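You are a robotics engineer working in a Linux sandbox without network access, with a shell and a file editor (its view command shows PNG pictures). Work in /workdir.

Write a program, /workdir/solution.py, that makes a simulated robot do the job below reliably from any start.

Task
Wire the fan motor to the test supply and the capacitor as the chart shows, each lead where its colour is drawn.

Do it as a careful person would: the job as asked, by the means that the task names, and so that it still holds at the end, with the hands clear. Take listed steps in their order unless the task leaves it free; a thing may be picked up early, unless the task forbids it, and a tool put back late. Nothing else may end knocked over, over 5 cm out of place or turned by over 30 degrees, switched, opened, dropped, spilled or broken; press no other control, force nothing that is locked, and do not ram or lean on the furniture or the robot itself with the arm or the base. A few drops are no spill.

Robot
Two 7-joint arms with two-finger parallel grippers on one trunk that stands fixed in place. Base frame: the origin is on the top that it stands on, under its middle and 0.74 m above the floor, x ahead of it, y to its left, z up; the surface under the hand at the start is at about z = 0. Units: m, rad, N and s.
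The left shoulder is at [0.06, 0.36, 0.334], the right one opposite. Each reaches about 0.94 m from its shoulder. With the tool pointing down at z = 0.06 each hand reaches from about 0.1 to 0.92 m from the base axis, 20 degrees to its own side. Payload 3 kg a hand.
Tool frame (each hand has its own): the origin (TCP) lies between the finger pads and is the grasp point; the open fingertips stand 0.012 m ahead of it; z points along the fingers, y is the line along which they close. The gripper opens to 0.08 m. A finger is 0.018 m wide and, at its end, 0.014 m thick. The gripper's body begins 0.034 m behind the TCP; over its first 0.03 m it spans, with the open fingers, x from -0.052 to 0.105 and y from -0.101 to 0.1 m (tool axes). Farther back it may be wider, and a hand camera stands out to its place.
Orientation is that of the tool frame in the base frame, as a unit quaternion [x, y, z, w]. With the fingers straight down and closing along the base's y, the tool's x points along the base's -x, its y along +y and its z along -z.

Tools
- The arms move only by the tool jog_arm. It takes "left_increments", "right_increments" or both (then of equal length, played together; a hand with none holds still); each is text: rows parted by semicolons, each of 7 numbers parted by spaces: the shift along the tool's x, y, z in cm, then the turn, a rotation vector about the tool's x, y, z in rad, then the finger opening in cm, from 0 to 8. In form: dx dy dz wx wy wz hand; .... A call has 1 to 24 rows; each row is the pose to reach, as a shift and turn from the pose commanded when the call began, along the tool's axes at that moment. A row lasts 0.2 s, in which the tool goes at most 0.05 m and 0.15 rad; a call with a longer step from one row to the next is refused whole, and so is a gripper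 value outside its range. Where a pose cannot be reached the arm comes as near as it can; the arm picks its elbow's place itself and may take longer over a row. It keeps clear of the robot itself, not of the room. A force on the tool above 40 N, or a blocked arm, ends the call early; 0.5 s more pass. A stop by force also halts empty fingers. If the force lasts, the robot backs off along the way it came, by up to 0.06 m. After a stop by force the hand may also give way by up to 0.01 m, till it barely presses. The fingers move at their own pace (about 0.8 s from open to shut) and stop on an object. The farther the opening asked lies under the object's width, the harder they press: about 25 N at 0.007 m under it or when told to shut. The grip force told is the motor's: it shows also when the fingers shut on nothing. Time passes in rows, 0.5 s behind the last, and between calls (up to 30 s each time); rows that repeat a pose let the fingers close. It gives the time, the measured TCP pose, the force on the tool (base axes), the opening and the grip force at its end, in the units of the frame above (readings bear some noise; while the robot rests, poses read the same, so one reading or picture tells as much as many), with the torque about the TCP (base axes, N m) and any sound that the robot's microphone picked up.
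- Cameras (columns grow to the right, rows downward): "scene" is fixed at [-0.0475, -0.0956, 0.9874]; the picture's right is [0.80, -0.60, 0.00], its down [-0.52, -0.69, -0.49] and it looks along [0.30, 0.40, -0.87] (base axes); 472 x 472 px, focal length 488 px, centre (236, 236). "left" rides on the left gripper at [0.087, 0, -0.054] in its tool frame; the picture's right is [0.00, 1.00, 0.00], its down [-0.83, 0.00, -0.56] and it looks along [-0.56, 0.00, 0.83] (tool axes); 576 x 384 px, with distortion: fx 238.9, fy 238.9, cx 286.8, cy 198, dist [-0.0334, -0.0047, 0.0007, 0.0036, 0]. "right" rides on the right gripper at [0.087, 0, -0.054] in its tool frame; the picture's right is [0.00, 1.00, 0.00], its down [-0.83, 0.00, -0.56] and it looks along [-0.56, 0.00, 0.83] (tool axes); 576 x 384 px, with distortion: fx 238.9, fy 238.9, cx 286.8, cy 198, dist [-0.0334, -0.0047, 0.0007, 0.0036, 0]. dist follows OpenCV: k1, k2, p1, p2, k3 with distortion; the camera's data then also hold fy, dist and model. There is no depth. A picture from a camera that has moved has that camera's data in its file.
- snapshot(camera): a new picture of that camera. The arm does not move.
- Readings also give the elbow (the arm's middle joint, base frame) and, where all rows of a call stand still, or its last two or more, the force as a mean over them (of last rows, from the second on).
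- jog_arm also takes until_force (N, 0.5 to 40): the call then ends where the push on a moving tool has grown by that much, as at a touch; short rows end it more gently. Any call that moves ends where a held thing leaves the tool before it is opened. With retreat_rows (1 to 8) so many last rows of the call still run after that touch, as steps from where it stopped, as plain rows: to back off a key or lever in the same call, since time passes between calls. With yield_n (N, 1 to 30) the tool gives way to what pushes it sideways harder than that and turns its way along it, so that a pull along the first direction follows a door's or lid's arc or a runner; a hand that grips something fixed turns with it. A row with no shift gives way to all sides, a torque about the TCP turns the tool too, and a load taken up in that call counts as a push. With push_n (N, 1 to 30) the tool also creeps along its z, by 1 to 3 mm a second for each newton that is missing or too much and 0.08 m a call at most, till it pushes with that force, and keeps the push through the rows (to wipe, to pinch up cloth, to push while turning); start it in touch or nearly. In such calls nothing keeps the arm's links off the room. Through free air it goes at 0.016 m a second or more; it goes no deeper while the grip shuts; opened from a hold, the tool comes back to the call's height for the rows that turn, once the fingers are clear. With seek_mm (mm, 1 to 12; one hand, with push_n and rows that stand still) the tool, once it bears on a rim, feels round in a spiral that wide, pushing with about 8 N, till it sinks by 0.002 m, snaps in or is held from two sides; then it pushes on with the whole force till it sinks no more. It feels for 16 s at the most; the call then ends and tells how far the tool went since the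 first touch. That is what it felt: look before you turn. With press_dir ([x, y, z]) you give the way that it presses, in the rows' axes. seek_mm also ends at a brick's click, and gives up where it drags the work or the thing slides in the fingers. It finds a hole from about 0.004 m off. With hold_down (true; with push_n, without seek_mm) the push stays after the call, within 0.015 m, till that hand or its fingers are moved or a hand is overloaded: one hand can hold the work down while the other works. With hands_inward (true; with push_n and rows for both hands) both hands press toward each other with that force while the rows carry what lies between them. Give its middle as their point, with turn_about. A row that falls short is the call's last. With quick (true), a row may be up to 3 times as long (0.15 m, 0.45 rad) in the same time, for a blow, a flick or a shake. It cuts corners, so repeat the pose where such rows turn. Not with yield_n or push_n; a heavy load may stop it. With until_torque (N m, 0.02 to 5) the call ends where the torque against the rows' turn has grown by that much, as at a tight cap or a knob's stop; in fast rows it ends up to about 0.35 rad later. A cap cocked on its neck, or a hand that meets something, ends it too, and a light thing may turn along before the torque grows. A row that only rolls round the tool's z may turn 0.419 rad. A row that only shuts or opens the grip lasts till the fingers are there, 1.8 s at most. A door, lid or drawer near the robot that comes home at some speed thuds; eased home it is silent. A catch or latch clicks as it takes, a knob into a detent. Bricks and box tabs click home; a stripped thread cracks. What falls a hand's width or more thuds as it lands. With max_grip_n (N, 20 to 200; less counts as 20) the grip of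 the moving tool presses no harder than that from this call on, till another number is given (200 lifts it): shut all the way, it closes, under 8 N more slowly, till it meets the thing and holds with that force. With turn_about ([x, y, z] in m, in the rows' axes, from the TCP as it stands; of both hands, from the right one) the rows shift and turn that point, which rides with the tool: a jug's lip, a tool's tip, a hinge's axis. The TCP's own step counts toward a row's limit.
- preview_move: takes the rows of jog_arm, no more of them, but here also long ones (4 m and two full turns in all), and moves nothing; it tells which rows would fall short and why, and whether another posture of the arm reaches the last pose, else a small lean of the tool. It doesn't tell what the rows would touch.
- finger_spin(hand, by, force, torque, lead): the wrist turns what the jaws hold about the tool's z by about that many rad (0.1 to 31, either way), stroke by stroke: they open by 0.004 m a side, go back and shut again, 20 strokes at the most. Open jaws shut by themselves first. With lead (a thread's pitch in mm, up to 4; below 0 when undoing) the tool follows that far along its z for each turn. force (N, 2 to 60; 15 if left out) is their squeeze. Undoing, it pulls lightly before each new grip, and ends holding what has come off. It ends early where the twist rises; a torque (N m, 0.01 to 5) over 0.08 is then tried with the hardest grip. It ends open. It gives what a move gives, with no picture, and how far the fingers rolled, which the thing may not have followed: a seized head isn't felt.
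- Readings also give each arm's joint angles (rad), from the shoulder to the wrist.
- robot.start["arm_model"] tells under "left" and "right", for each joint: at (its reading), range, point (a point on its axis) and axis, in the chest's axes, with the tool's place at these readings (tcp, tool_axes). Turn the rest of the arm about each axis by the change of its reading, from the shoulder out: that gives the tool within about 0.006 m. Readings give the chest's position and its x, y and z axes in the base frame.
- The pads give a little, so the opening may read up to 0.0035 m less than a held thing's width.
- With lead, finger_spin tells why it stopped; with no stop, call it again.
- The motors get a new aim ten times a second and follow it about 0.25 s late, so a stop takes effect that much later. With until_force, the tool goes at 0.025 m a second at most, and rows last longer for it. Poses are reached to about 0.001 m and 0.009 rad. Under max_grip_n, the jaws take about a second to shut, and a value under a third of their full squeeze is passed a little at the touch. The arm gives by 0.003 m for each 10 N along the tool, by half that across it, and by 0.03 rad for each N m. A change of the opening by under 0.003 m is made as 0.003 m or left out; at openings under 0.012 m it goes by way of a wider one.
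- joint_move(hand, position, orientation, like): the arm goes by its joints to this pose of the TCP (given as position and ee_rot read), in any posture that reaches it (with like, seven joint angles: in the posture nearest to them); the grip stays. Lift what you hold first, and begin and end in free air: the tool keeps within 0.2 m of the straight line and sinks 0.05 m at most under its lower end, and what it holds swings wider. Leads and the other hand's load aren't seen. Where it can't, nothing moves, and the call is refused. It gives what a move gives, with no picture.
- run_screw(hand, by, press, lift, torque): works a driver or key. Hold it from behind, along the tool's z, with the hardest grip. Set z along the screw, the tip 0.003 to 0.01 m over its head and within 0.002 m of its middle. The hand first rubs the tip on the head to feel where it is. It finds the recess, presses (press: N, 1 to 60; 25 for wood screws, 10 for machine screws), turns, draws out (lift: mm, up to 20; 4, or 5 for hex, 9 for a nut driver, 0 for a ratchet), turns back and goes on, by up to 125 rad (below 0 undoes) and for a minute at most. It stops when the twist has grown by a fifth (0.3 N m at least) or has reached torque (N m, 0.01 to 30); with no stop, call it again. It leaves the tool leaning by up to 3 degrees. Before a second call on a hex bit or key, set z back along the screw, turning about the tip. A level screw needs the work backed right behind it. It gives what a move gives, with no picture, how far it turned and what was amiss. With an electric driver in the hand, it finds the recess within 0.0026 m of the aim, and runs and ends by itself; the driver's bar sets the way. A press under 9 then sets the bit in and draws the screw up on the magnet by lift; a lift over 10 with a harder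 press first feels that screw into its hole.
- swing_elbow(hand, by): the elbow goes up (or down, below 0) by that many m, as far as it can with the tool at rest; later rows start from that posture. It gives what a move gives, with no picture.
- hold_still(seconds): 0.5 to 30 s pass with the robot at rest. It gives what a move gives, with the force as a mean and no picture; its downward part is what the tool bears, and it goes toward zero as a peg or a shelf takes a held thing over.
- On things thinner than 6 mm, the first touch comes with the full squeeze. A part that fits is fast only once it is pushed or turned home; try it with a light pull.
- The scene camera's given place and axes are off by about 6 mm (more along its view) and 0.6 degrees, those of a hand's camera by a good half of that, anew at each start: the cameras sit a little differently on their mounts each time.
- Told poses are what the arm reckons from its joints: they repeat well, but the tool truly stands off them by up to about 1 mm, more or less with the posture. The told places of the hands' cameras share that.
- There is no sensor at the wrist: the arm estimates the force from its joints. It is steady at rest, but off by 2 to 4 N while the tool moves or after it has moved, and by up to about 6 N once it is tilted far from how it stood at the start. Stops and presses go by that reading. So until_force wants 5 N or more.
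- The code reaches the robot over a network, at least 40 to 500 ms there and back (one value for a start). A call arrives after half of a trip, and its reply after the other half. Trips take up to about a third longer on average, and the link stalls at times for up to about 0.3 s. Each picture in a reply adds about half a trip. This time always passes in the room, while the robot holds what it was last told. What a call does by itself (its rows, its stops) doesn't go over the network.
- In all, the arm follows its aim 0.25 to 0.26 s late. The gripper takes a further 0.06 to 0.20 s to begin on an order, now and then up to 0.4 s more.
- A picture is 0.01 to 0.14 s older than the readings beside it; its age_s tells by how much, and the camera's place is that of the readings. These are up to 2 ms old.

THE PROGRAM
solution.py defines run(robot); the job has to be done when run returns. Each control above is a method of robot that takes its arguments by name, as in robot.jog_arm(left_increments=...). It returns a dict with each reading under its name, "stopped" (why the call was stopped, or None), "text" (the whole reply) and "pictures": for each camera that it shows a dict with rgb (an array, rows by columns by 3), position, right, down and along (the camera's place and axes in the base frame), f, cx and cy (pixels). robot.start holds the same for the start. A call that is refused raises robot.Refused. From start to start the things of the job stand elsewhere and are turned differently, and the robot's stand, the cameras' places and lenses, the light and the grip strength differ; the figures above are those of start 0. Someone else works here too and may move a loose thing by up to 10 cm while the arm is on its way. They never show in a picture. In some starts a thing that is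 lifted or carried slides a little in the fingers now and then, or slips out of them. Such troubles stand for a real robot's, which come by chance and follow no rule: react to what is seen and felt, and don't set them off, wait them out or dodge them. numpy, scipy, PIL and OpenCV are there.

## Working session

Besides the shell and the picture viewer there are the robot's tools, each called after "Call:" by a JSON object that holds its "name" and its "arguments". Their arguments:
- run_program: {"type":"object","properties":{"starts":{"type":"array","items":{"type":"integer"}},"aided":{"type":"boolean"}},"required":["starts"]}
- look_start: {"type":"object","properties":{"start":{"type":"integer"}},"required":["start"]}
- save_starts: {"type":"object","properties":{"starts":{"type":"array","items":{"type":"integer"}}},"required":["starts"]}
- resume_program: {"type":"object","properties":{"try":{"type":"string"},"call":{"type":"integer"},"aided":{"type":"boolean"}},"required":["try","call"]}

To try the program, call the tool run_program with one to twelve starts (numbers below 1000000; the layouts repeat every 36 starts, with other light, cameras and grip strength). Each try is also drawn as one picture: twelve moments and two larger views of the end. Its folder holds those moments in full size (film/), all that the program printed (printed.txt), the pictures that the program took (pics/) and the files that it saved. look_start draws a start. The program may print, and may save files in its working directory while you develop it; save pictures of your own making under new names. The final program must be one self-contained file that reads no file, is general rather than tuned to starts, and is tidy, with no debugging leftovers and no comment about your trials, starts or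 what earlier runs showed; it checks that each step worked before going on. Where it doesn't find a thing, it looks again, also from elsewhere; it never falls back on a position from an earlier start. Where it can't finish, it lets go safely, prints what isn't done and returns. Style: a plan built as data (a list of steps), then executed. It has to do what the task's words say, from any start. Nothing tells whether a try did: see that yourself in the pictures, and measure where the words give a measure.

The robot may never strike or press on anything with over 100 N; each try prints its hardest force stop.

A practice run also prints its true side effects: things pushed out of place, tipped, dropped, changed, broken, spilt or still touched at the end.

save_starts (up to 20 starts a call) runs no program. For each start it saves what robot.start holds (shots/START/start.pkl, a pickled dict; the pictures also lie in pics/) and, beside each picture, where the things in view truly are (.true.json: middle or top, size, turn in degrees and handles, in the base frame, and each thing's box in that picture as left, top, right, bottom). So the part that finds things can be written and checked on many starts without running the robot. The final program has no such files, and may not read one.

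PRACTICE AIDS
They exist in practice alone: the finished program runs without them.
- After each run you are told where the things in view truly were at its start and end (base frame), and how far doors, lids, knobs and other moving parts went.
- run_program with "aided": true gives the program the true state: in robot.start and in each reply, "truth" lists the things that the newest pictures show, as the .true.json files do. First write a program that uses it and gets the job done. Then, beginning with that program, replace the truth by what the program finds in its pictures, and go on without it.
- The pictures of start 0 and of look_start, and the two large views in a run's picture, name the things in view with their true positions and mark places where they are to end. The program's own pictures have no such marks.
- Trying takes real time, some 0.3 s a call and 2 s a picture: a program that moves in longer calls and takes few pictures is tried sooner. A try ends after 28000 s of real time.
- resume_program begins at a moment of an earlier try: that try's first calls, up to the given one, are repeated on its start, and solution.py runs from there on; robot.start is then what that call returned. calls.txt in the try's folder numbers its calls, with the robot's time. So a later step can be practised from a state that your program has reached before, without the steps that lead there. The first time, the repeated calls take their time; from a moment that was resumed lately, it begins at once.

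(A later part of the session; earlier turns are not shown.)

```bash
cd /workdir && cat src/core.py src/plan.py
```

```text
from collections import namedtuple
from contextlib import contextmanager, suppress
from functools import partial
from itertools import islice, product

import cv2
import numpy as np
from scipy import ndimage
from scipy.linalg import block_diag
from scipy.optimize import least_squares
from scipy.sparse.csgraph import dijkstra
from scipy.spatial.transform import Rotation

PI = np.pi
EX, EY, EZ = np.eye(3)
DOWN = np.diag([-1.0, 1.0, -1.0])
HANDS = ("left", "right")


class Trouble(Exception):
    """A step did not work out."""


class Stuck(Exception):
    """It is not safe to go on."""


# ---------------------------------------------------------------- geometry

def turn(axis, angle):
    """Rotation matrices about base axis 0, 1 or 2."""
    angle = np.asarray(angle, float)
    i, j = (axis + 1) % 3, (axis + 2) % 3
    out = np.zeros(angle.shape + (3, 3))
    out[..., axis, axis] = 1
    out[..., i, i] = out[..., j, j] = np.cos(angle)
    out[..., j, i] = np.sin(angle)
    out[..., i, j] = -np.sin(angle)
    return out


def unit(v):
    return v / np.linalg.norm(v, axis=-1, keepdims=True)


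def norm(v):
    return np.linalg.norm(v, axis=-1)


def heading(angle):
    return np.array([np.cos(angle), np.sin(angle), 0.0])


def wrap(angle):
    return (angle + PI) % (2 * PI) - PI


def angle_between(a, b):
    return np.arccos(np.clip((np.einsum("...ij,...ij", a, b) - 1) / 2, -1, 1))


def grid(*spans):
    return np.stack(np.meshgrid(*spans, indexing="ij"), -1).reshape(-1, len(spans))


def between(first, second, share):
    """The pose that lies a share of the way from one (position, axes) to another."""
    spin = Rotation.from_matrix(first[1].T @ second[1]).as_rotvec()
    return first[0] + (second[0] - first[0]) * share, first[1] @ Rotation.from_rotvec(spin * share).as_matrix()


def shifted(pose, shift):
    return pose[0] + shift, pose[1]


def withdrawn(pose, distance):
    return shifted(pose, -distance * pose[1][:, 2])


class Box:
    """An obstacle given by two corners in its own frame; with round_about, the cylinder about that axis within them."""

    def __init__(self, low, high, origin=(0, 0, 0), axes=np.eye(3), round_about=None):
        low, high = np.array(low, float), np.array(high, float)
        self.axes, self.round_about = axes, round_about
        self.middle = np.asarray(origin) + axes @ (low + high) / 2
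        self.half = (high - low) / 2

    def distance(self, points):
        local = np.abs((points - self.middle) @ self.axes)
        d = local - self.half
        if self.round_about is not None:
            k = self.round_about
            d = np.stack([d[..., k], np.hypot(local[..., k - 1], local[..., k - 2]) - self.half[k - 1]], -1)
        out = np.maximum(d, 0)
        return np.sqrt(np.einsum("...i,...i", out, out)) + np.minimum(d.max(-1), 0)

    def hides(self, eye, points):
        rays = (points - eye) @ self.axes + 1e-9
        hits = (np.array([-self.half, self.half])[:, None] - (eye - self.middle) @ self.axes) / rays
        return np.maximum(hits.min(0).max(1), 0) < np.minimum(hits.max(0).min(1), 1)


# ---------------------------------------------------------------- the arms

# Link lengths (a, d, alpha) of the right arm; the left one is its mirror image.
LINKS = [(0, 0, 0), (0, 0, -PI / 2), (0, 0.316, PI / 2), (0.0825, 0, PI / 2),
         (-0.0825, 0.384, -PI / 2), (0, 0, PI / 2), (0.088, 0, PI / 2)]
SIGNS = np.array([1, 1, 1, -1, 1, -1, 1.0])
OFFSETS = np.array([0, 0, 0, 0, 0, PI, PI / 4])
WRIST_TO_TCP = 0.207
FLANGE = turn(2, 3 * PI / 4)

# Balls (link, x, y, z, radius) that fill the arm; link 0 is the foot, link 8 the tool, its fingers last.
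BALLS = np.array(
    [(0, 0.006, 0.0065, z, 0.0735) for z in np.linspace(-0.31, -0.19, 6)]
    + [(0, -0.09, 0.035, -0.3, 0.065), (0, -0.09, -0.035, -0.3, 0.065), (0, -0.06, 0, -0.264, 0.065),
       (1, 0, 0, -0.17, 0.06), (1, 0, 0, -0.12, 0.06), (1, 0, -0.04, -0.06, 0.055),
       (1, 0, -0.03, 0, 0.06), (1, 0, -0.075, 0, 0.056),
       (2, 0, 0, 0.03, 0.06), (2, 0, 0, 0.075, 0.056), (2, 0, -0.06, 0.04, 0.055),
       (2, 0, -0.12, 0, 0.06), (2, 0, -0.17, 0, 0.06),
       (3, 0, 0, -0.1, 0.06), (3, 0, 0, -0.06, 0.055), (3, 0.04, 0.03, -0.03, 0.05),
       (3, 0.08, 0.06, 0, 0.055), (3, 0.08, 0.02, 0, 0.055),
       (4, 0, 0, 0.02, 0.055), (4, 0, 0, 0.06, 0.055), (4, -0.04, 0.04, 0.03, 0.05),
       (4, -0.08, 0.06, 0, 0.055), (4, -0.08, 0.095, 0, 0.06),
       (5, 0, 0, -0.22, 0.06), (5, 0, 0.05, -0.18, 0.045), (5, 0, 0.08, -0.14, 0.033),
       (5, 0, 0.085, -0.11, 0.033), (5, 0, 0.09, -0.08, 0.033), (5, 0, 0.095, -0.05, 0.033),
       (5, 0, 0.03, 0, 0.05), (5, 0, 0.082, 0, 0.05),
       (6, 0, 0, 0, 0.048), (6, 0.04, 0, 0, 0.045), (6, 0.088, 0.048, 0, 0.045),
       (6, 0.088, 0.02, 0, 0.047), (6, 0.088, -0.015, 0, 0.047),
       (7, 0, 0, 0.07, 0.047), (7, 0.035, 0.035, 0.08, 0.028), (7, 0.05, 0.05, 0.083, 0.022)]
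    + [(8, 0, y, -0.056, 0.021) for y in (-0.078, -0.05, 0.05, 0.078)]
    + [(8, x, y, -0.04, 0.005) for x in (-0.014, 0.014) for y in np.linspace(-0.05, 0.05, 13)]
    + [(8, x, y, -0.04, 0.005) for x in (-0.011, 0.011) for y in (-0.091, 0.091)]
    + [(8, x, y, -0.06, 0.009) for x in (-0.011, 0.011) for y in (-0.091, 0.091)]
    + [(8, x, y, -0.1, 0.009) for x in (-0.0135, 0.0135) for y in (-0.088, 0.088)]
    + [(8, 0, y, -0.082, 0.026) for y in (-0.075, -0.04, 0.04, 0.075)]
    + [(8, 0, 0, -0.078, 0.031), (8, 0.055, 0, -0.076, 0.01), (8, 0.092, 0, -0.062, 0.013)]
    + [(8, x, y, z, 0.004) for x, z in ((0.095, -0.053), (0.083, -0.061), (0.104, -0.068)) for y in (-0.01, 0.01)]
    + [(8, x, y, z, 0.003) for x, z in ((-0.033, -0.047), (-0.049, -0.047), (-0.049, -0.079)) for y in (-0.015, 0.015)]
    + [(8, 0, s * y, z, r) for y, z, r in ((0.007, 0.003, 0.009), (0.012, -0.012, 0.01), (0.014, -0.026, 0.011))
       for s in (-1, 1)])
BALL_LINK = BALLS[:, 0].astype(int)
RADII = BALLS[:, 4]
FINGER = np.arange(len(BALLS)) >= len(BALLS) - 6
TOOL = BALL_LINK == 8
INNER, OUTER = (BALL_LINK > 0) & (BALL_LINK < 5 + (BALLS[:, 3] < -0.06)), BALL_LINK >= 5
# For the balls of one arm that can meet, the distance at which they touch.
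TOUCH = np.array([[ra + rb if a <= 2 or b - a >= 3 else -1 for b, rb in zip(BALL_LINK[OUTER], RADII[OUTER])]
                  for a, ra in zip(BALL_LINK[INNER], RADII[INNER])])


def ball_places(opening):
    local = BALLS[:, 1:4].copy()
    local[FINGER, 1] += np.sign(local[FINGER, 1]) * opening / 2
    return local


def gaps(a, b):
    """Distances between two sets of points, for many postures at once."""
    square = (a * a).sum(-1)[..., None] + (b * b).sum(-1)[..., None, :] - 2 * a @ np.swapaxes(b, -1, -2)
    return np.sqrt(np.maximum(square, 0))


class Arm:
    """Kinematics of one arm."""

    def __init__(self, hand, start):
        model = start["arm_model"][hand]
        self.mirror = np.array([1, -1 if hand == "left" else 1, 1.0])
        self.shoulder = np.array(start["chest position"]) + model["point"][1]
        self.range = np.array(model["range"])

    def frames(self, q):
        q = np.atleast_2d(q) * SIGNS + OFFSETS
        axes, points = [np.broadcast_to(np.eye(3), (len(q), 3, 3))], [np.zeros((len(q), 3))]
        for i, (a, d, alpha) in enumerate(LINKS):
            r = axes[-1] @ turn(0, alpha)
            points.append(points[-1] + r[:, :, 0] * a + r[:, :, 2] * d)
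            axes.append(r @ turn(2, q[:, i]))
        points.append(points[-1] + axes[-1][:, :, 2] * WRIST_TO_TCP)
        axes.append(axes[-1] @ FLANGE * self.mirror)
        return self.shoulder + np.stack(points, 1) * self.mirror, np.stack(axes, 1) * self.mirror[:, None]

    def pose(self, q):
        points, axes = self.frames(q)
        return (points[0, -1], axes[0, -1]) if np.ndim(q) == 1 else (points[:, -1], axes[:, -1])

    def balls(self, q, opening):
        points, axes = self.frames(q)
        return points[:, BALL_LINK] + (axes[:, BALL_LINK] @ ball_places(opening)[:, :, None])[..., 0]

    def slack(self, q):
        """How far the joints are from their stops."""
        return np.minimum(q - self.range[:, 0], self.range[:, 1] - q).min(-1)

    def postures(self, position, axes, count=90):
        """The joint angles that reach a pose, sampled along the last joint."""
        axes = self.mirror[:, None] * axes * self.mirror
        t7 = np.linspace(self.range[6, 0] + 0.05, self.range[6, 1] - 0.05, count) + OFFSETS[6]
        r6 = axes @ FLANGE.T @ turn(2, -t7) @ turn(0, -PI / 2)
        home = axes[:, 2] * WRIST_TO_TCP + LINKS[6][0] * r6[:, :, 0] - (position - self.shoulder) * self.mirror
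        upper, lower, crank = LINKS[2][1], LINKS[4][1], LINKS[3][0]
        l1, l2 = np.hypot(upper, crank), np.hypot(lower, crank)
        u = np.einsum("nji,nj->ni", r6, home)
        with np.errstate(invalid="ignore"):
            t4 = (np.arccos((l1 ** 2 + l2 ** 2 - norm(home) ** 2) / (2 * l1 * l2))
                  + np.arctan2(upper, crank) + np.arctan2(lower, crank) - 2 * PI)
            side = np.sign(crank - crank * np.cos(t4) - upper * np.sin(t4))
            rise = np.arcsin((crank * np.sin(t4) - upper * np.cos(t4) - lower) / np.hypot(u[:, 0], u[:, 1]))
        found = []
        for t6 in (rise, PI - rise):
            t6 = (t6 - np.arctan2(u[:, 1], u[:, 0]) + 1.2) % (2 * PI) - 1.2
            r56 = turn(0, PI / 2) @ turn(2, t6)
            v = np.einsum("nij,nj->ni", r56, u)
            t5 = np.arctan2(-v[:, 1] * side, v[:, 0] * side)
            r3 = r6 @ np.swapaxes(turn(0, PI / 2) @ turn(2, t4) @ turn(0, -PI / 2) @ turn(2, t5) @ r56, 1, 2)
            for s in (1, -1):
                found.append(np.stack([np.arctan2(s * r3[:, 1, 2], s * r3[:, 0, 2]),
                                       s * np.arccos(np.clip(r3[:, 2, 2], -1, 1)),
                                       np.arctan2(s * r3[:, 2, 1], -s * r3[:, 2, 0]), t4, t5, t6, t7], 1))
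        q = (np.vstack(found) - OFFSETS) * SIGNS
        return q[self.slack(q) > 0]

    def follow(self, q, position, axes):
        """Moves postures by the shortest way to a pose near by; tells which of them get there."""
        for step in range(5):
            points, frames = self.frames(q)
            miss = np.c_[position - points[:, -1],
                         0.2 * Rotation.from_matrix(axes @ np.swapaxes(frames[:, -1], 1, 2)).as_rotvec()]
            hinges = frames[:, 1:8, :, 2] * SIGNS[:, None] * self.mirror[1]
            jacobian = np.concatenate([np.cross(hinges, points[:, -1:] - points[:, 1:8]), 0.2 * hinges], -1)
            if step < 4:
                square = np.swapaxes(jacobian, 1, 2) @ jacobian + 1e-5 * np.eye(6)
                q = q + np.clip((jacobian @ np.linalg.solve(square, miss[..., None]))[..., 0], -0.2, 0.2)
        return q, norm(miss) < 0.001


# ---------------------------------------------------------------- planning

# A way to hold a lead: with the camera over the cable (flip 0) or over the pin (flip 1), the fingers leaning toward the
# pin by pitch, so far back from the plug's front, their tips reaching so far below its axis. A hold on the cable has a
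# site: its spot (x, y, yaw) in the plug's frame.
Hold = namedtuple("Hold", "flip pitch back dip site", defaults=[None])
# A way to take or set a plug: the tool's poses on the way in, the fingers' opening, postures for the first pose, their
# costs, and the frames that the plug is to pass before.
Way = namedtuple("Way", "hand hold plug poses opening postures costs via", defaults=[()])
# A way to take a plug, a way to set it, and the postures from above the plug to before its goal.
Route = namedtuple("Route", "take put path cost")

PLUG_HOLDS = [Hold(flip, np.radians(pitch), back, 0.004)
              for flip, pitches in ((0, (0, 5, 10, 18, 25, 31)), (1, (0, 6, 11, 20, 35)))
              for pitch in pitches for back in (0.012, 0.016, 0.02, 0.024)]
MOVE_HOLDS = [Hold(flip, np.radians(pitch), back, 0.004)
              for flip, pitches in ((0, (-40, -20, 0, 20)), (1, (-15, 0, 20, 40)))
              for pitch in pitches for back in (0.012, 0.022)]
CABLE_HOLDS = [Hold(flip, np.radians(pitch), 0.0, 0.0058) for flip in (0, 1) for pitch in (0, 15, -15)]
ROLLS = np.radians([0] + [side * roll for roll in (10, 15, 20, 25, 30, 40, 46) for side in (-1, 1)])
SKEWS = (0.0, -0.55, 0.55)
WIDE, OPEN, AJAR = 0.034, 0.026, 0.018
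HOVER, LOW, HANGING = 0.06, 0.035, 0.43
# What a plug passes on its way to a socket: x and y from that socket's panel, height, and yaw in degrees.
# A lead's first plug is lifted till the lead hangs free, and comes down to the motor with the lead laid out behind it.
FROM_RIGHT = ((-0.045, -0.52, HANGING, 90), (-0.045, -0.45, 0.33, 90), (-0.04, -0.35, 0.19, 75),
              (-0.025, -0.27, 0.1, 15), (-0.025, -0.19, 0.08, 0))
FROM_LEFT = ((-0.04, 0.37, HANGING, -60), (-0.025, 0.16, 0.11, 0))
# The second plug first feeds the slack in between the capacitor and the motor, where it is off the left arm's foot.
FEEDING = ((-0.12, -0.055, 0.035, 260), (-0.09, 0, 0.06, 270), (-0.05, 0.03, 0.07, 315))
TO_SUPPLY = ((-0.03, 0.09, 0.08, 0),)
# Beside which panel a lead is put aside: where it is lifted to, and where its plug is laid.
ASIDE = {CAPACITOR: ((0.09, -0.25, HANGING, 60), (0.22, -0.11, HALF, 60)),
         SUPPLY: ((0.09, 0.22, HANGING, -60), (0.23, 0.14, HALF, -60))}
LANES = grid(np.arange(-0.08, 0.6, 0.02), np.arange(-0.14, 1.0, 0.02), [0.0])
STAGES = grid(np.arange(0.02, 0.45, 0.025), np.arange(-0.04, 0.92, 0.025), np.arange(-4, 5) * PI / 6)
STAGE_OUTLINE = np.array([(PIN, 0), (-BODY / 2, 0), (-BODY - BOOT, 0), (-0.08, 0)])


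def grasp(frame, hold):
    """The tool's pose that holds a plug."""
    origin, axes = frame
    if hold.site:
        origin, axes = origin + axes @ [*hold.site[:2], 0], axes @ turn(2, hold.site[2])
    rise = 0.012 * np.cos(hold.pitch) + 0.009 * abs(np.sin(hold.pitch)) - hold.dip
    return (origin + axes @ [-hold.back - rise * np.tan(hold.pitch), 0, rise],
            axes @ turn(1, -hold.pitch) @ DOWN @ turn(2, PI * hold.flip))


def held_frame(pose, hold):
    """The frame of a plug that the tool holds."""
    position, axes = grasp((np.zeros(3), np.eye(3)), hold)
    return pose[0] - pose[1] @ axes.T @ position, pose[1] @ axes.T


def tightness(own, room):
    """A cost for small gaps between the tool and the robot or the room."""
    return 2 * np.exp(-own.clip(0) / 0.008) + 2 * np.exp(-room.clip(0) / 0.004) + BARRED * ((own < 0) | (room < 0.0005))


class Planner:
    """Finds routes for the plugs. It shuns the tool's poses at which something has gone wrong."""

    def __init__(self, body, bench):
        self.body, self.bench = body, bench
        self.failures = []
        self.lanes = None

    def doubt(self, pose):
        return sum(8 * np.exp(-(norm(pose[0] - position) / 0.025) ** 2 - (angle_between(pose[1], axes) / 0.3) ** 2)
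                   for position, axes in self.failures)

    def way(self, hand, hold, plug, poses, opening, cost):
        body = self.body
        with body.alone(hand):
            q = body.postures(hand, poses[0])
            if not len(q):
                return []
            passed = [between(a, b, share) for a, b in zip(poses, poses[1:]) for share in (0, 0.5, 1)]
            paths, lost = body.track(hand, q, passed)
            costs = body.strain(hand, paths.reshape(-1, 7)).reshape(len(q), -1).max(1) + BARRED * lost
        costs += cost + (hand == "right") + self.doubt(poses[-1])
        fit = costs < BARRED
        return [Way(hand, hold, plug, poses, opening, q[fit], costs[fit])] if fit.any() else []

    def station(self, panel, x, y, z, yaw):
        return np.r_[self.bench.panels[panel] + (x, y), z], turn(2, np.radians(yaw))

    def approach(self, socket):
        """The frames that a plug is to pass on its way to a socket."""
        panel, partner = PANEL_OF[socket], self.bench.partner(socket)
        to_motor = FROM_LEFT if PANEL_OF[partner] == SUPPLY else FROM_RIGHT
        stations = {SUPPLY: TO_SUPPLY, CAPACITOR: FEEDING, MOTOR: to_motor}[panel]
        if panel == MOTOR and partner in self.bench.seated:
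            stations = stations[-1:]
        return [self.station(panel, *station) for station in stations]

    def ways_to_socket(self, socket):
        """The best ways to push a plug into a socket, a few for each kind of hold."""
        self.bench.set_clutter()
        options, paths = list(product(PLUG_HOLDS, ROLLS, (0.004, 0.0075, 0.011))), []
        for hold, roll, gap in options:
            seat = self.bench.mouth(socket), turn(0, roll)
            before = shifted(grasp(seat, hold), -(PIN + gap) * EX)
            paths.append([shifted(before, 0.035 * EZ), before, grasp(seat, hold)])
        passed = [pose for gate, before, home in paths for pose in (gate, before, shifted(home, 0.002 * EX))]
        own, room = self.body.tool_clearance(passed, AJAR)
        costs = (tightness(own, room) + 2 * ramp(own, 0.005, 0.002) + BARRED * (own < 0.0015)).reshape(-1, 3).max(1)
        costs += [roll ** 2 + 4 * (abs(roll) > 0.75) + 110 * (0.011 - gap) + 30 * abs(hold.back - 0.016)
                  for hold, roll, gap in options]
        ways, tried = [], set()
        for i in np.argsort(costs)[:(costs < BARRED).sum()]:
            hold, roll, _ = options[i]
            for hand in HANDS:
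                alike = sum((way.hand, way.hold[:2]) == (hand, hold[:2]) for way in ways)
                if (hand, hold[:2], roll) not in tried and alike < 2:
                    tried.add((hand, hold[:2], roll))
                    ways += self.way(hand, hold, None, paths[i], AJAR, costs[i])
        return [way._replace(via=self.approach(socket)) for way in ways]

    def snag(self, plug, pose, opening):
        """A cost for cables that lie where the fingers come down."""
        across = pose[1][:2, 1]
        cost = 0
        for lead in self.bench.loose:
            along, aside = np.abs((lead.cable[:, :2] - pose[0][:2]) @ [[-across[1], across[0]], across]).T
            foreign = aside >= 0.008 * (lead.colour == plug.colour)
            cost += 3 * ((along < 0.015) & (aside < opening / 2 + 0.016) & foreign).any()
        return cost

    def ways_to_plug(self, plug, grips, skews=(0.0,)):
        """The ways to take a plug off the bench, or to lay it there, with the given pairs of hand and hold.
        Fingers that come down askew turn the plug as they shut."""
        ways = []
        for (hand, hold), skew in product(grips, skews):
            pose = grasp(lying(plug.spot), hold._replace(back=0, site=(-hold.back, 0, skew)) if skew else hold)
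            opening = WIDE if skew else OPEN
            starts = (shifted(pose, HOVER * EZ), withdrawn(pose, HOVER))
            descents = [between(start, pose, i / 4) for start in starts for i in range(5)]
            own, room = self.body.tool_clearance(descents, opening)
            costs = tightness(own - 0.005, room - 0.003).reshape(2, -1).max(1) + (0, 0.3)
            costs += 4 * abs(skew) + self.snag(plug, pose, opening)
            if costs.min() < BARRED:
                ways += self.way(hand, hold, plug, [starts[costs.argmin()], pose], opening, costs.min())
        return ways

    def ways_to_move(self, plug):
        """The ways to take a plug that is only to be laid elsewhere: by its body, or by the cable near it."""
        self.bench.set_clutter(plug)
        ways = self.ways_to_plug(plug, [(hand, hold) for hand in HANDS for hold in MOVE_HOLDS], SKEWS)
        self.bench.set_clutter()
        sites = 0
        for count, spot in list(enumerate(plug.cable))[1:-1:2]:
            site = (*(spot - plug.spot)[:2] @ turn(2, plug.spot[2])[:2, :2], spot[2] - plug.spot[2])
            grips = [(hand, hold._replace(site=site)) for hand in HANDS for hold in CABLE_HOLDS]
            found = self.ways_to_plug(plug, grips)
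            ways += [way._replace(costs=way.costs + 2.5 + 0.4 * count + 2 * abs(way.hold.pitch)) for way in found]
            sites += bool(found)
            if sites == 3:
                break
        return sorted(ways, key=lambda way: way.costs.min())

    def leeway(self, plug, hold):
        """The gaps that a carried plug must keep: to the room, to the air over the motor, and the slack in its lead."""
        origin, axes = held_frame((np.zeros(3), np.eye(3)), hold)
        ends = np.array([origin + axes[:, 0] * x for x in (PIN, 0, -BODY - BOOT)])
        anchor = self.bench.anchor(plug.colour)
        wall = Box((0, -0.085, 0), (0.1, 0.085, 0.2), np.r_[self.bench.panels[MOTOR], 0])

        def spare(positions, frames):
            points = positions[:, None] + ends @ np.swapaxes(frames, 1, 2)
            slack = TETHER + 0.05 - norm(points[:, 2] - (points[:, 2] if anchor is None else anchor))
            return np.c_[np.minimum(self.body.room(points), wall.distance(points)), slack]
        return spare

    def lane(self, begin, end):
        """Points on the bench between two places that lead round the panels' front, so that a cable stays free."""
        if self.lanes is None:
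            supply, motor, capacitor = np.c_[self.bench.panels, np.zeros(3)]
            blocks = [Box((0, -0.055, -1), (1, 0.055, 1), panel) for panel in (supply, capacitor)]
            blocks += [Box((0, -0.085, -1), (1, 0.1, 1), motor), Box((-1, -0.06, -1), (0.09, 0.06, 1)),
                       Box((-1, -0.09, -1), (0.09, 0.09, 1), self.body.arms["left"].shoulder)]
            toll = 1 + 8 * np.exp(-np.min([block.distance(LANES) for block in blocks], 0) / 0.02)
            lengths = gaps(LANES, LANES)
            self.lanes = lengths * (lengths < 0.046) * (toll + toll[:, None])
        first, last = gaps(np.array([begin, end]), LANES).argmin(1)
        previous, nodes = dijkstra(self.lanes, indices=last, return_predecessors=True)[1], [first]
        while nodes[-1] != last:
            nodes.append(previous[nodes[-1]])
        points = np.vstack([begin, LANES[nodes[1:-1]], end]) * [1, 1, 0]
        points[1:-1] = (points[:-2] + 2 * points[1:-1] + points[2:]) / 4
        return points

    def carrying(self, begin, via, end, hold):
        """The tool's poses as it carries a plug from one pose to another: along a lane, then through the frames."""
        first, second, *rest = [held_frame(begin, hold), *via, held_frame(end, hold)]
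        points = self.lane(first[0], second[0])
        lengths = np.r_[0, np.cumsum(norm(np.diff(points, axis=0)) + 1e-6)]
        frames = [first]
        for point, share in zip(points[1:-1], lengths[1:] / lengths[-1]):
            origin, axes = between(first, second, share)
            frames.append((point + max(origin[2], LOW) * EZ, axes))
        frames += [second] + rest
        legs = [norm(b[0] - a[0]) / 0.03 + angle_between(a[1], b[1]) / 0.2 for a, b in zip(frames, frames[1:])]
        effort, numbers = np.cumsum([0] + legs), np.linspace(0, len(frames) - 1.000001, len(frames))
        marks = np.interp(np.linspace(0, effort[-1], int(effort[-1]) + 3), effort, numbers)
        return [grasp(between(*frames[int(mark):int(mark) + 2], mark % 1), hold) for mark in marks]

    def join(self, take, put):
        """The route by a way to take a plug and a way to set it."""
        body, hand = self.body, take.hand
        self.bench.set_clutter(take.plug)
        begin, end = between(*take.poses, 0.55), between(*put.poses[:2], 0.55 if put.plug else 0.2)
        carried = self.carrying(begin, put.via, end, take.hold)
        poses = take.poses + carried + put.poses[1:] + put.poses[:1]
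        free = np.pad(np.ones(len(carried) - 2, bool), (3, len(put.poses) + 1))
        with body.alone(hand):
            path, cost = body.ease(hand, poses, free, self.leeway(take.plug, take.hold))
        path = np.vstack([path[0], path[2:2 + len(carried)]])
        print("DBG   route", take.plug.colour, take.plug.spot.round(3), hand, take.hold.flip, round(np.degrees(take.hold.pitch)), take.hold.back, take.hold.site and np.round(take.hold.site, 2), "cost", round(take.costs.min(), 1), round(put.costs.min(), 1), round(cost, 1), len(path))
        return Route(take, put, path, cost + take.costs.min() + put.costs.min() + 0.1 * body.effort(hand, path[0]))

    def route(self, takes, puts, count=10):
        """The best route by some ways to take a plug and some to set it, or None."""
        pairs = [(take, put) for take in takes for put in puts if take[:2] == put[:2]]
        costs = np.array([(take.costs[:, None] + put.costs + 0.7 * norm(take.postures[:, None] - put.postures)).min()
                          for take, put in pairs])
        best = None
        for _ in range(min(count, len(pairs))):
            take, put = pairs[costs.argmin()]
            if best and costs.min() > best.cost - 1:
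                break
            costs[costs.argmin()] = np.inf
            route = self.join(take, put)
            alike = [way.hand == take.hand and angle_between(way.poses[1][1], take.poses[1][1]) < 0.3
                     for way, _ in pairs]
            costs += np.multiply(alike, 0.7 if route.cost < BARRED else 2)
            if route.cost < (best.cost if best else BARRED):
                best = route
        return best

    def route_to_socket(self, plug, puts):
        self.bench.set_clutter(plug)
        return self.route(self.ways_to_plug(plug, {put[:2] for put in puts}, SKEWS), puts)

    def stages(self, plug, puts):
        """Open spots to which a plug can be moved and from which it can be taken to its socket, the nearest first."""
        body, bench = self.body, self.bench
        bench.set_clutter(plug)
        facing = np.arctan2(*puts[0].via[0][1][1::-1, 0])
        spots, anchor = STAGES + [0, 0, facing], bench.anchor(plug.colour)
        outline = place(spots, STAGE_OUTLINE)
        strewn = np.vstack([np.zeros((1, 3))] + [np.vstack([lead.cable, middle_of(lead.spot)]) for lead in bench.loose
                                                 if lead.colour != plug.colour])
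        free = np.min([body.room(outline, -1.0).min(1), gaps(outline[..., :2], strewn[:, :2])[:, :3].min((1, 2)),
                       norm(outline - body.arms["left"].shoulder * [1, 1, 0]).min(1) - 0.12,
                       outline[..., 0].min(1) + 0.03], 0)
        shift, spin = norm(spots[:, :2] - plug.spot[:2]), np.abs(STAGES[:, 2] - wrap(plug.spot[2] - facing))
        costs = 12 * shift + (0.8 if anchor is None else 2) * spin + 0.3 * np.abs(STAGES[:, 2])
        costs += 5 * np.exp(-free.clip(0) / 0.025)
        costs += 0.5 * len(self.failures) * body.random.random(len(spots)) + BARRED * ((shift < 0.03) | (spin > 3))
        if anchor is not None:
            costs += BARRED * (np.abs(norm(outline[:, 2] - anchor) - 0.2) > TETHER - 0.2)
        tried, holds = [], {put.hold for put in puts}
        for spot in spots[np.argsort(costs)[:min((costs < BARRED).sum(), 1500)]]:
            if any(norm(spot[:2] - old[:2]) < 0.06 and abs(wrap(spot[2] - old[2])) < 0.6 for old in tried):
                continue
            bench.set_clutter(plug)
            own, room = body.tool_clearance([grasp(lying(spot), hold) for hold in holds], 2 * OPEN)
            if np.minimum(own - 0.02, room - 0.01).max() > 0:
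                tried.append(spot)
                yield plug._replace(spot=spot, cable=plug.cable[:0])

    def route_to_stage(self, plug, puts):
        """A route that lays a plug where it can be taken for one of the ways to its socket."""
        takes = self.ways_to_move(plug)[:14]
        for stage in islice(self.stages(plug, puts), 12 if takes else 0):
            lays = self.ways_to_plug(stage, {take[:2] for take in takes})
            if lays and self.route(self.ways_to_plug(stage, {put[:2] for put in puts}), puts, 2):
                route = self.route(takes, lays, 3)
                if route:
                    return route
        return None

    def route_aside(self, plug, panel):
        """A route that takes a whole lead out of the way."""
        takes = self.ways_to_move(plug)[:20]
        lifted, (x, y, _, yaw) = ASIDE[panel]
        spot = np.r_[self.bench.panels[panel] + (x, y), np.radians(yaw)]
        lays = self.ways_to_plug(plug._replace(spot=spot, cable=plug.cable[:0]), {take[:2] for take in takes})
        return self.route(takes, [lay._replace(via=[self.station(panel, *lifted)]) for lay in lays])
```

```bash
cd /workdir && cat src/task.py
```

```text
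# ---------------------------------------------------------------- the job

Step = namedtuple("Step", "action socket")
TRIES = 8
STILL = np.zeros((8, 3))
PATIENCE = 3000  # seconds after which nothing new is begun


class Job:
    def __init__(self, robot):
        self.body = Body(robot)
        self.bench = Bench(self.body)
        self.planner = Planner(self.body, self.bench)
        self.held, self.leading, self.tries = None, False, 0
        self.offset = np.zeros(3)

    def aim(self, way):
        """Looks at what is to be taken from close by; gives the pose that takes it."""
        bench, hold, (colour, spot, _, _) = self.bench, way.hold, way.plug
        view = bench.picture(way.hand)
        bench.note(way.hand, view)
        if hold.site:
            expected = np.r_[place(spot, np.array([hold.site]))[0, :2], spot[2] + hold.site[2]]
            found, sure = fit_cable(view, colour_maps(view)[colour], expected)
        else:
            expected = spot
            yaws = spot[2] + np.arange(-3, 4) * 0.12
            found, sure = fit_plug(view, colour_maps(view), colour, middle_of(spot)[:2], yaws, 0.014)
            bench.set_clutter(min(bench.plugs(colour), key=lambda seen: norm(seen.spot[:2] - found[:2]), default=None))
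        print("DBG aim", ((found - expected) * [1000, 1000, 57]).round(1), round(sure, 2))
        if sure < 0.45:
            bench.loose = [plug for plug in bench.loose if plug is not way.plug]
            raise Trouble(f"the {colour} lead is not where it was")
        (position, axes), spin = way.poses[1], turn(2, found[2] - expected[2])
        return lying(found)[0] + spin @ (position - lying(expected)[0]), spin @ axes

    def take(self, route):
        """Takes a plug or its cable off the bench."""
        body, bench, way = self.body, self.bench, route.take
        hand, colour = way.hand, way.plug.colour
        bench.set_clutter()
        body.go(hand, route.path[0])
        body.grip(hand, way.opening)
        pose = self.aim(way)
        above = shifted(pose, 0.35 * (way.poses[0][0] - way.poses[1][0]))
        own, room = body.tool_clearance([above, pose], way.opening)
        if min(own.min(), room.min()) < -0.002:
            raise Trouble(f"there is no room to take the {colour} lead")
        bench.taken += 1
        if body.glide(hand, above):
            body.glide(hand, pose, step=0.005, until_force=12)
        self.offset = (body.pose(hand)[0] - pose[0]) @ pose[1]
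        if norm(self.offset) > 0.0045:
            print("DBG down", (self.offset * 1000).round(1), body.state[hand + "_ft_force"], body.state["stopped"])
            body.glide(hand, way.poses[0], until_force=30)
            raise Trouble(f"the fingers did not get down to the {colour} lead")
        body.grip(hand, 0)
        self.held = route
        DEBUG(self, "grip")
        self.check_grip()

    def holding(self):
        way = self.held.take
        width = self.body.width(way.hand)
        return 0.001 < width < 0.007 if way.hold.site else 0.0105 < width < 0.0185

    def check_grip(self):
        if not self.holding():
            print("DBG width", self.body.width(self.held.take.hand))
            raise Trouble(f"the fingers do not hold the {self.held.take.plug.colour} lead")

    def carry(self, path):
        self.body.sweep(self.held.take.hand, path, 18)
        self.check_grip()

    def release(self, away):
        hand = self.held.take.hand
        self.body.grip(hand, AJAR)
        self.held = None
        self.body.glide(hand, away, until_force=25)

    def lay(self, way):
        """Lays what is held on the bench, and looks how it came to lie."""
        bench, plug = self.bench, self.held.take.plug
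        if self.body.glide(way.hand, between(*way.poses, 0.7)):
            self.body.glide(way.hand, between(*way.poses, 0.98), step=0.005, until_force=10)
        bench.moved[plug.colour] = way.plug.spot, self.leading
        bench.loose = [known for known in bench.loose if known is not plug] + [way.plug]
        self.release(way.poses[0])
        bench.note(way.hand, bench.picture(way.hand))

    def bear(self, shifts, force, **options):
        """Pushes the held plug toward the panel, while the hand makes small shifts."""
        body, hand = self.body, self.held.take.hand
        pose = body.pose(hand)
        poses = [shifted(pose, shift) for shift in shifts]
        body.jog(hand, poses, push_n=force, press_dir=(EX @ pose[1]).tolist(), **options)
        DEBUG(self, f"press{force}")

    def press(self, shifts, force, **options):
        """Pushes only a plug that has not yet snapped in."""
        if not self.body.snapped:
            self.bear(shifts, force, **options)

    def shove(self, hand, step, force):
        """Adds to a full push for a moment; a stop at the robot's force limit is no knock here."""
        body = self.body
        if not body.snapped:
            kept, body.knocks = (body.knocks, body.wary), 0
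            body.glide(hand, shifted(body.pose(hand), 0.006 * EX), step=step, until_force=force)
            body.knocks, body.wary = kept
            DEBUG(self, f"pressS{force}")

    def find_hole(self, hand, before, home, up):
        """Feels for the hole with a light push, if need be a little lower and higher; tells whether the pin sank in."""
        body = self.body
        for rise in (0, -0.006, 0.005):
            starts = [shifted(before, rise * up - back * EX) for back in (0, 0.004, -0.002)]
            if any(body.glide(hand, start, step=0.005, until_force=14) for start in starts):
                self.check_grip()
                DEBUG(self, "before")
                self.press(STILL[:3], 12, seek_mm=4)
                short = (home[0] - body.pose(hand)[0])[0]
                if body.snapped or "sank" in (body.state["stopped"] or "") or short < 0.009:
                    return short > -0.004
                self.pull_out(hand, before)
        return False

    def pull_out(self, hand, before):
        body = self.body
        for _ in range(2):
            pose = body.pose(hand)
            body.jog(hand, [shifted(pose, (before[0] - pose[0]) * EX * i / 8) for i in range(1, 9)])

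    def lever(self, hand, home, up):
        """A plug that sits askew in the fingers jams in the hole's mouth; it is levered straight till it slides on."""
        body = self.body
        jammed = body.pose(hand)[0]
        sense = -1 if (jammed - home[0]) @ up > 0 else 1
        steps, gone = 2 + round(abs((jammed - home[0]) @ up) / 0.002), 0
        for way in [sense] * steps + [-sense] * (steps + 3):
            if -way * up @ body.state[hand + "_ft_force"] < 16:
                self.press(STILL[:6] + 0.002 * way * up, 14)
                gone += way
            if body.pose(hand)[0][0] > max(jammed[0] + 0.003, home[0][0] - 0.008):
                return
        self.press(STILL[:6] - 0.002 * gone * up, 14)

    def push_home(self, hand, home, up):
        """Pushes till the plug snaps in: steadily, then harder, then with a wiggle. A grip that slides is renewed."""
        def jammed(short):
            offset = self.body.pose(hand)[0] - home[0]
            return offset[0] < -short or abs(offset @ up) > 0.0035

        phases = np.linspace(0, 2 * PI, 21)[1:, None]
        wiggle = 0.0012 * (np.sin(phases) * up + np.sin(2 * phases) * np.cross(up, EX))
        for short, harder in ((0.008, (0.0003, 8)), (0.002, (0.0015, 14))):
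            self.press(STILL, 28)
            if jammed(short):
                self.lever(hand, home, up)
            self.press(STILL, 28)
            deep = not jammed(0.009)
            for push in (partial(self.shove, hand, *harder), partial(self.press, wiggle, 30)):
                push()
                if not self.body.snapped and self.body.pose(hand)[0][0] > home[0][0] - 0.0015:
                    if not deep:
                        return
                    self.regrip(hand, home)

    def regrip(self, hand, home):
        """Takes a new grip on a plug whose pin rests in the hole, just short of home."""
        body = self.body
        body.glide(hand, shifted(body.pose(hand), -0.001 * EX))
        body.grip(hand, AJAR)
        body.glide(hand, shifted(body.pose(hand), (home[0] - body.pose(hand)[0] - 0.006) * EX), step=0.005)
        body.grip(hand, 0)
        DEBUG(self, "pressR")
        self.check_grip()

    def push_in(self, socket, way):
        """Seats the held plug and lets go of it."""
        body, hand = self.body, way.hand
        gate, before, home = (shifted(pose, pose[1] @ self.offset) for pose in way.poses)
        up, body.snapped = held_frame(home, way.hold)[1][:, 2], False
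        DEBUG(self, home)
        if self.find_hole(hand, before, home, up):
            self.push_home(hand, home, up)
            if not body.snapped:
                self.pull_out(hand, before)
            if not self.holding():
                self.regrip(hand, home)
                self.push_home(hand, home, up)
        if not body.snapped:
            self.pull_out(hand, before)
            body.glide(hand, before, gate, step=0.005, until_force=20)
            raise Trouble(f"the plug did not snap into {socket}")
        self.bench.seated.add(socket)
        self.bear(STILL[:6], 15)
        body.glide(hand, shifted(body.pose(hand), -0.002 * EX))
        DEBUG(self, "pressE")
        self.release(shifted(body.pose(hand), gate[0] - before[0] - 0.008 * EX))
        body.glide(hand, shifted(body.pose(hand), 0.05 * EZ))

    def let_go(self):
        """Lays what the hand still holds back where it came from, or else on what is under it."""
        body, (way, _, path, _) = self.body, self.held
        try:
            self.check_grip()
            passed = norm(body.arms[way.hand].pose(path)[0] - body.pose(way.hand)[0]).argmin()
            self.carry(path[max(passed, 1):0:-1])
            self.lay(way)
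        except Trouble:
            pose = body.pose(way.hand)
            if self.holding():
                body.glide(way.hand, shifted(pose, (0.02 - pose[0][2]) * EZ), step=0.005, until_force=10)
            self.release(shifted(pose, max(0.075 - pose[0][2], 0) * EZ))

    def move(self, route, socket=None):
        """Takes a plug along a route; a pose at which that goes wrong is shunned from then on."""
        bench, plug = self.bench, route.take.plug
        at_stake, self.leading = route.take, bench.leads_the_way(plug)
        try:
            self.take(route)
            at_stake = route.put
            if route.put.via:
                bench.loose = [known for known in bench.loose if known.colour != plug.colour]
                bench.moved.pop(plug.colour, None)
            self.carry(route.path[1:])
            if route.put.plug:
                self.lay(route.put)
            else:
                self.push_in(socket, route.put)
        except Trouble:
            self.planner.failures.append(at_stake.poses[-1])
            if self.held:
                self.let_go()
            raise

    def loose_plugs(self, socket):
        """The plugs that may go into a socket, the one that should first."""
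        return sorted(self.bench.search(self.bench.chart[socket]), key=self.bench.leads_the_way, reverse=True)

    def put_aside(self, socket):
        """Gets this socket's lead off the strip before the panels, where another lead is to be laid out first."""
        plugs = self.loose_plugs(socket)
        face = self.bench.panels[MOTOR, 0]
        clear = all(plug.spot[0] > face - 0.02 and (plug.cable[:, 0] > face - 0.08).all() for plug in plugs)
        if clear or self.bench.partner(socket) in self.bench.seated:
            return True
        routes = (self.planner.route_aside(plug, PANEL_OF[self.bench.partner(socket)]) for plug in plugs)
        route = next(filter(None, routes), None)
        if route:
            self.move(route)
        return True

    def routes(self, socket, puts):
        """What can be done toward seating a plug, the most direct first. After some tries either plug will do."""
        bench, planner, partner = self.bench, self.planner, self.bench.partner(socket)
        plugs = self.loose_plugs(socket)
        fit = [plug for plug in plugs if partner in bench.seated or bench.leads_the_way(plug) or self.tries > 4]
        yield from (planner.route_to_socket(plug, puts) for plug in fit)
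        yield from (planner.route_to_stage(plug, puts) for plug in fit)
        self.tries += 2  # the last resorts use up more tries
        yield from (planner.route_aside(plug, PANEL_OF[partner]) for plug in plugs if partner not in bench.seated)
        yield from (planner.route_to_stage(plug, puts) for plug in plugs[len(fit):])

    def plug_in(self, socket):
        """Seats a plug of the charted colour; one that lies awkwardly is first moved into the open."""
        bench = self.bench
        if PANEL_OF[socket] != MOTOR and bench.partner(socket) not in bench.seated:
            return True
        puts = self.planner.ways_to_socket(socket)
        if not puts:
            print(f"no hand can get at {socket}")
            return True
        route = next(filter(None, self.routes(socket, puts)), None)
        if not route:
            bench.taken += 1
            raise Trouble(f"there is no way to take the {bench.chart[socket]} lead to {socket}")
        self.move(route, socket)
        return socket in bench.seated

    def work_off(self, step):
        self.planner.failures, self.tries = [], 0
        while self.tries < TRIES and step.socket not in self.bench.seated and self.body.state["time_s"] < PATIENCE:
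            self.tries += 1
            try:
                if step.action(self, step.socket):
                    return
            except Trouble as why:
                print(why)

    def stand_clear(self):
        with suppress(Trouble, Stuck):
            if self.held:
                self.let_go()
        for hand in HANDS:
            with suppress(Trouble, Stuck):
                self.body.park(hand)


def make_plan(bench):
    """Lead by lead, the motor's end first; of two leads on one side the later one is put aside before."""
    plan = []
    for first, second in (("LINK", "START"), ("COMMON", "MAIN")):
        plan.append(Step(Job.put_aside, second))
        plan += [Step(Job.plug_in, end) for socket in (first, second) for end in (socket, bench.partner(socket))]
    return plan


def run(robot):
    job = Job(robot)
    bench = job.bench
    try:
        bench.survey()
        bench.read_chart()
        DEBUG(job, "survey")
        for _ in range(2):
            for step in make_plan(bench):
                job.work_off(step)
            bench.inspect()
            if bench.seated == set(NAMES):
                break
    except (Trouble, Stuck) as why:
        print(why)
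    job.stand_clear()
    DEBUG(job, "end")
    missing = [socket for socket in NAMES if socket not in bench.seated]
    print("Not wired: " + ", ".join(missing) if missing else "All four leads are plugged in as the chart shows.")
```

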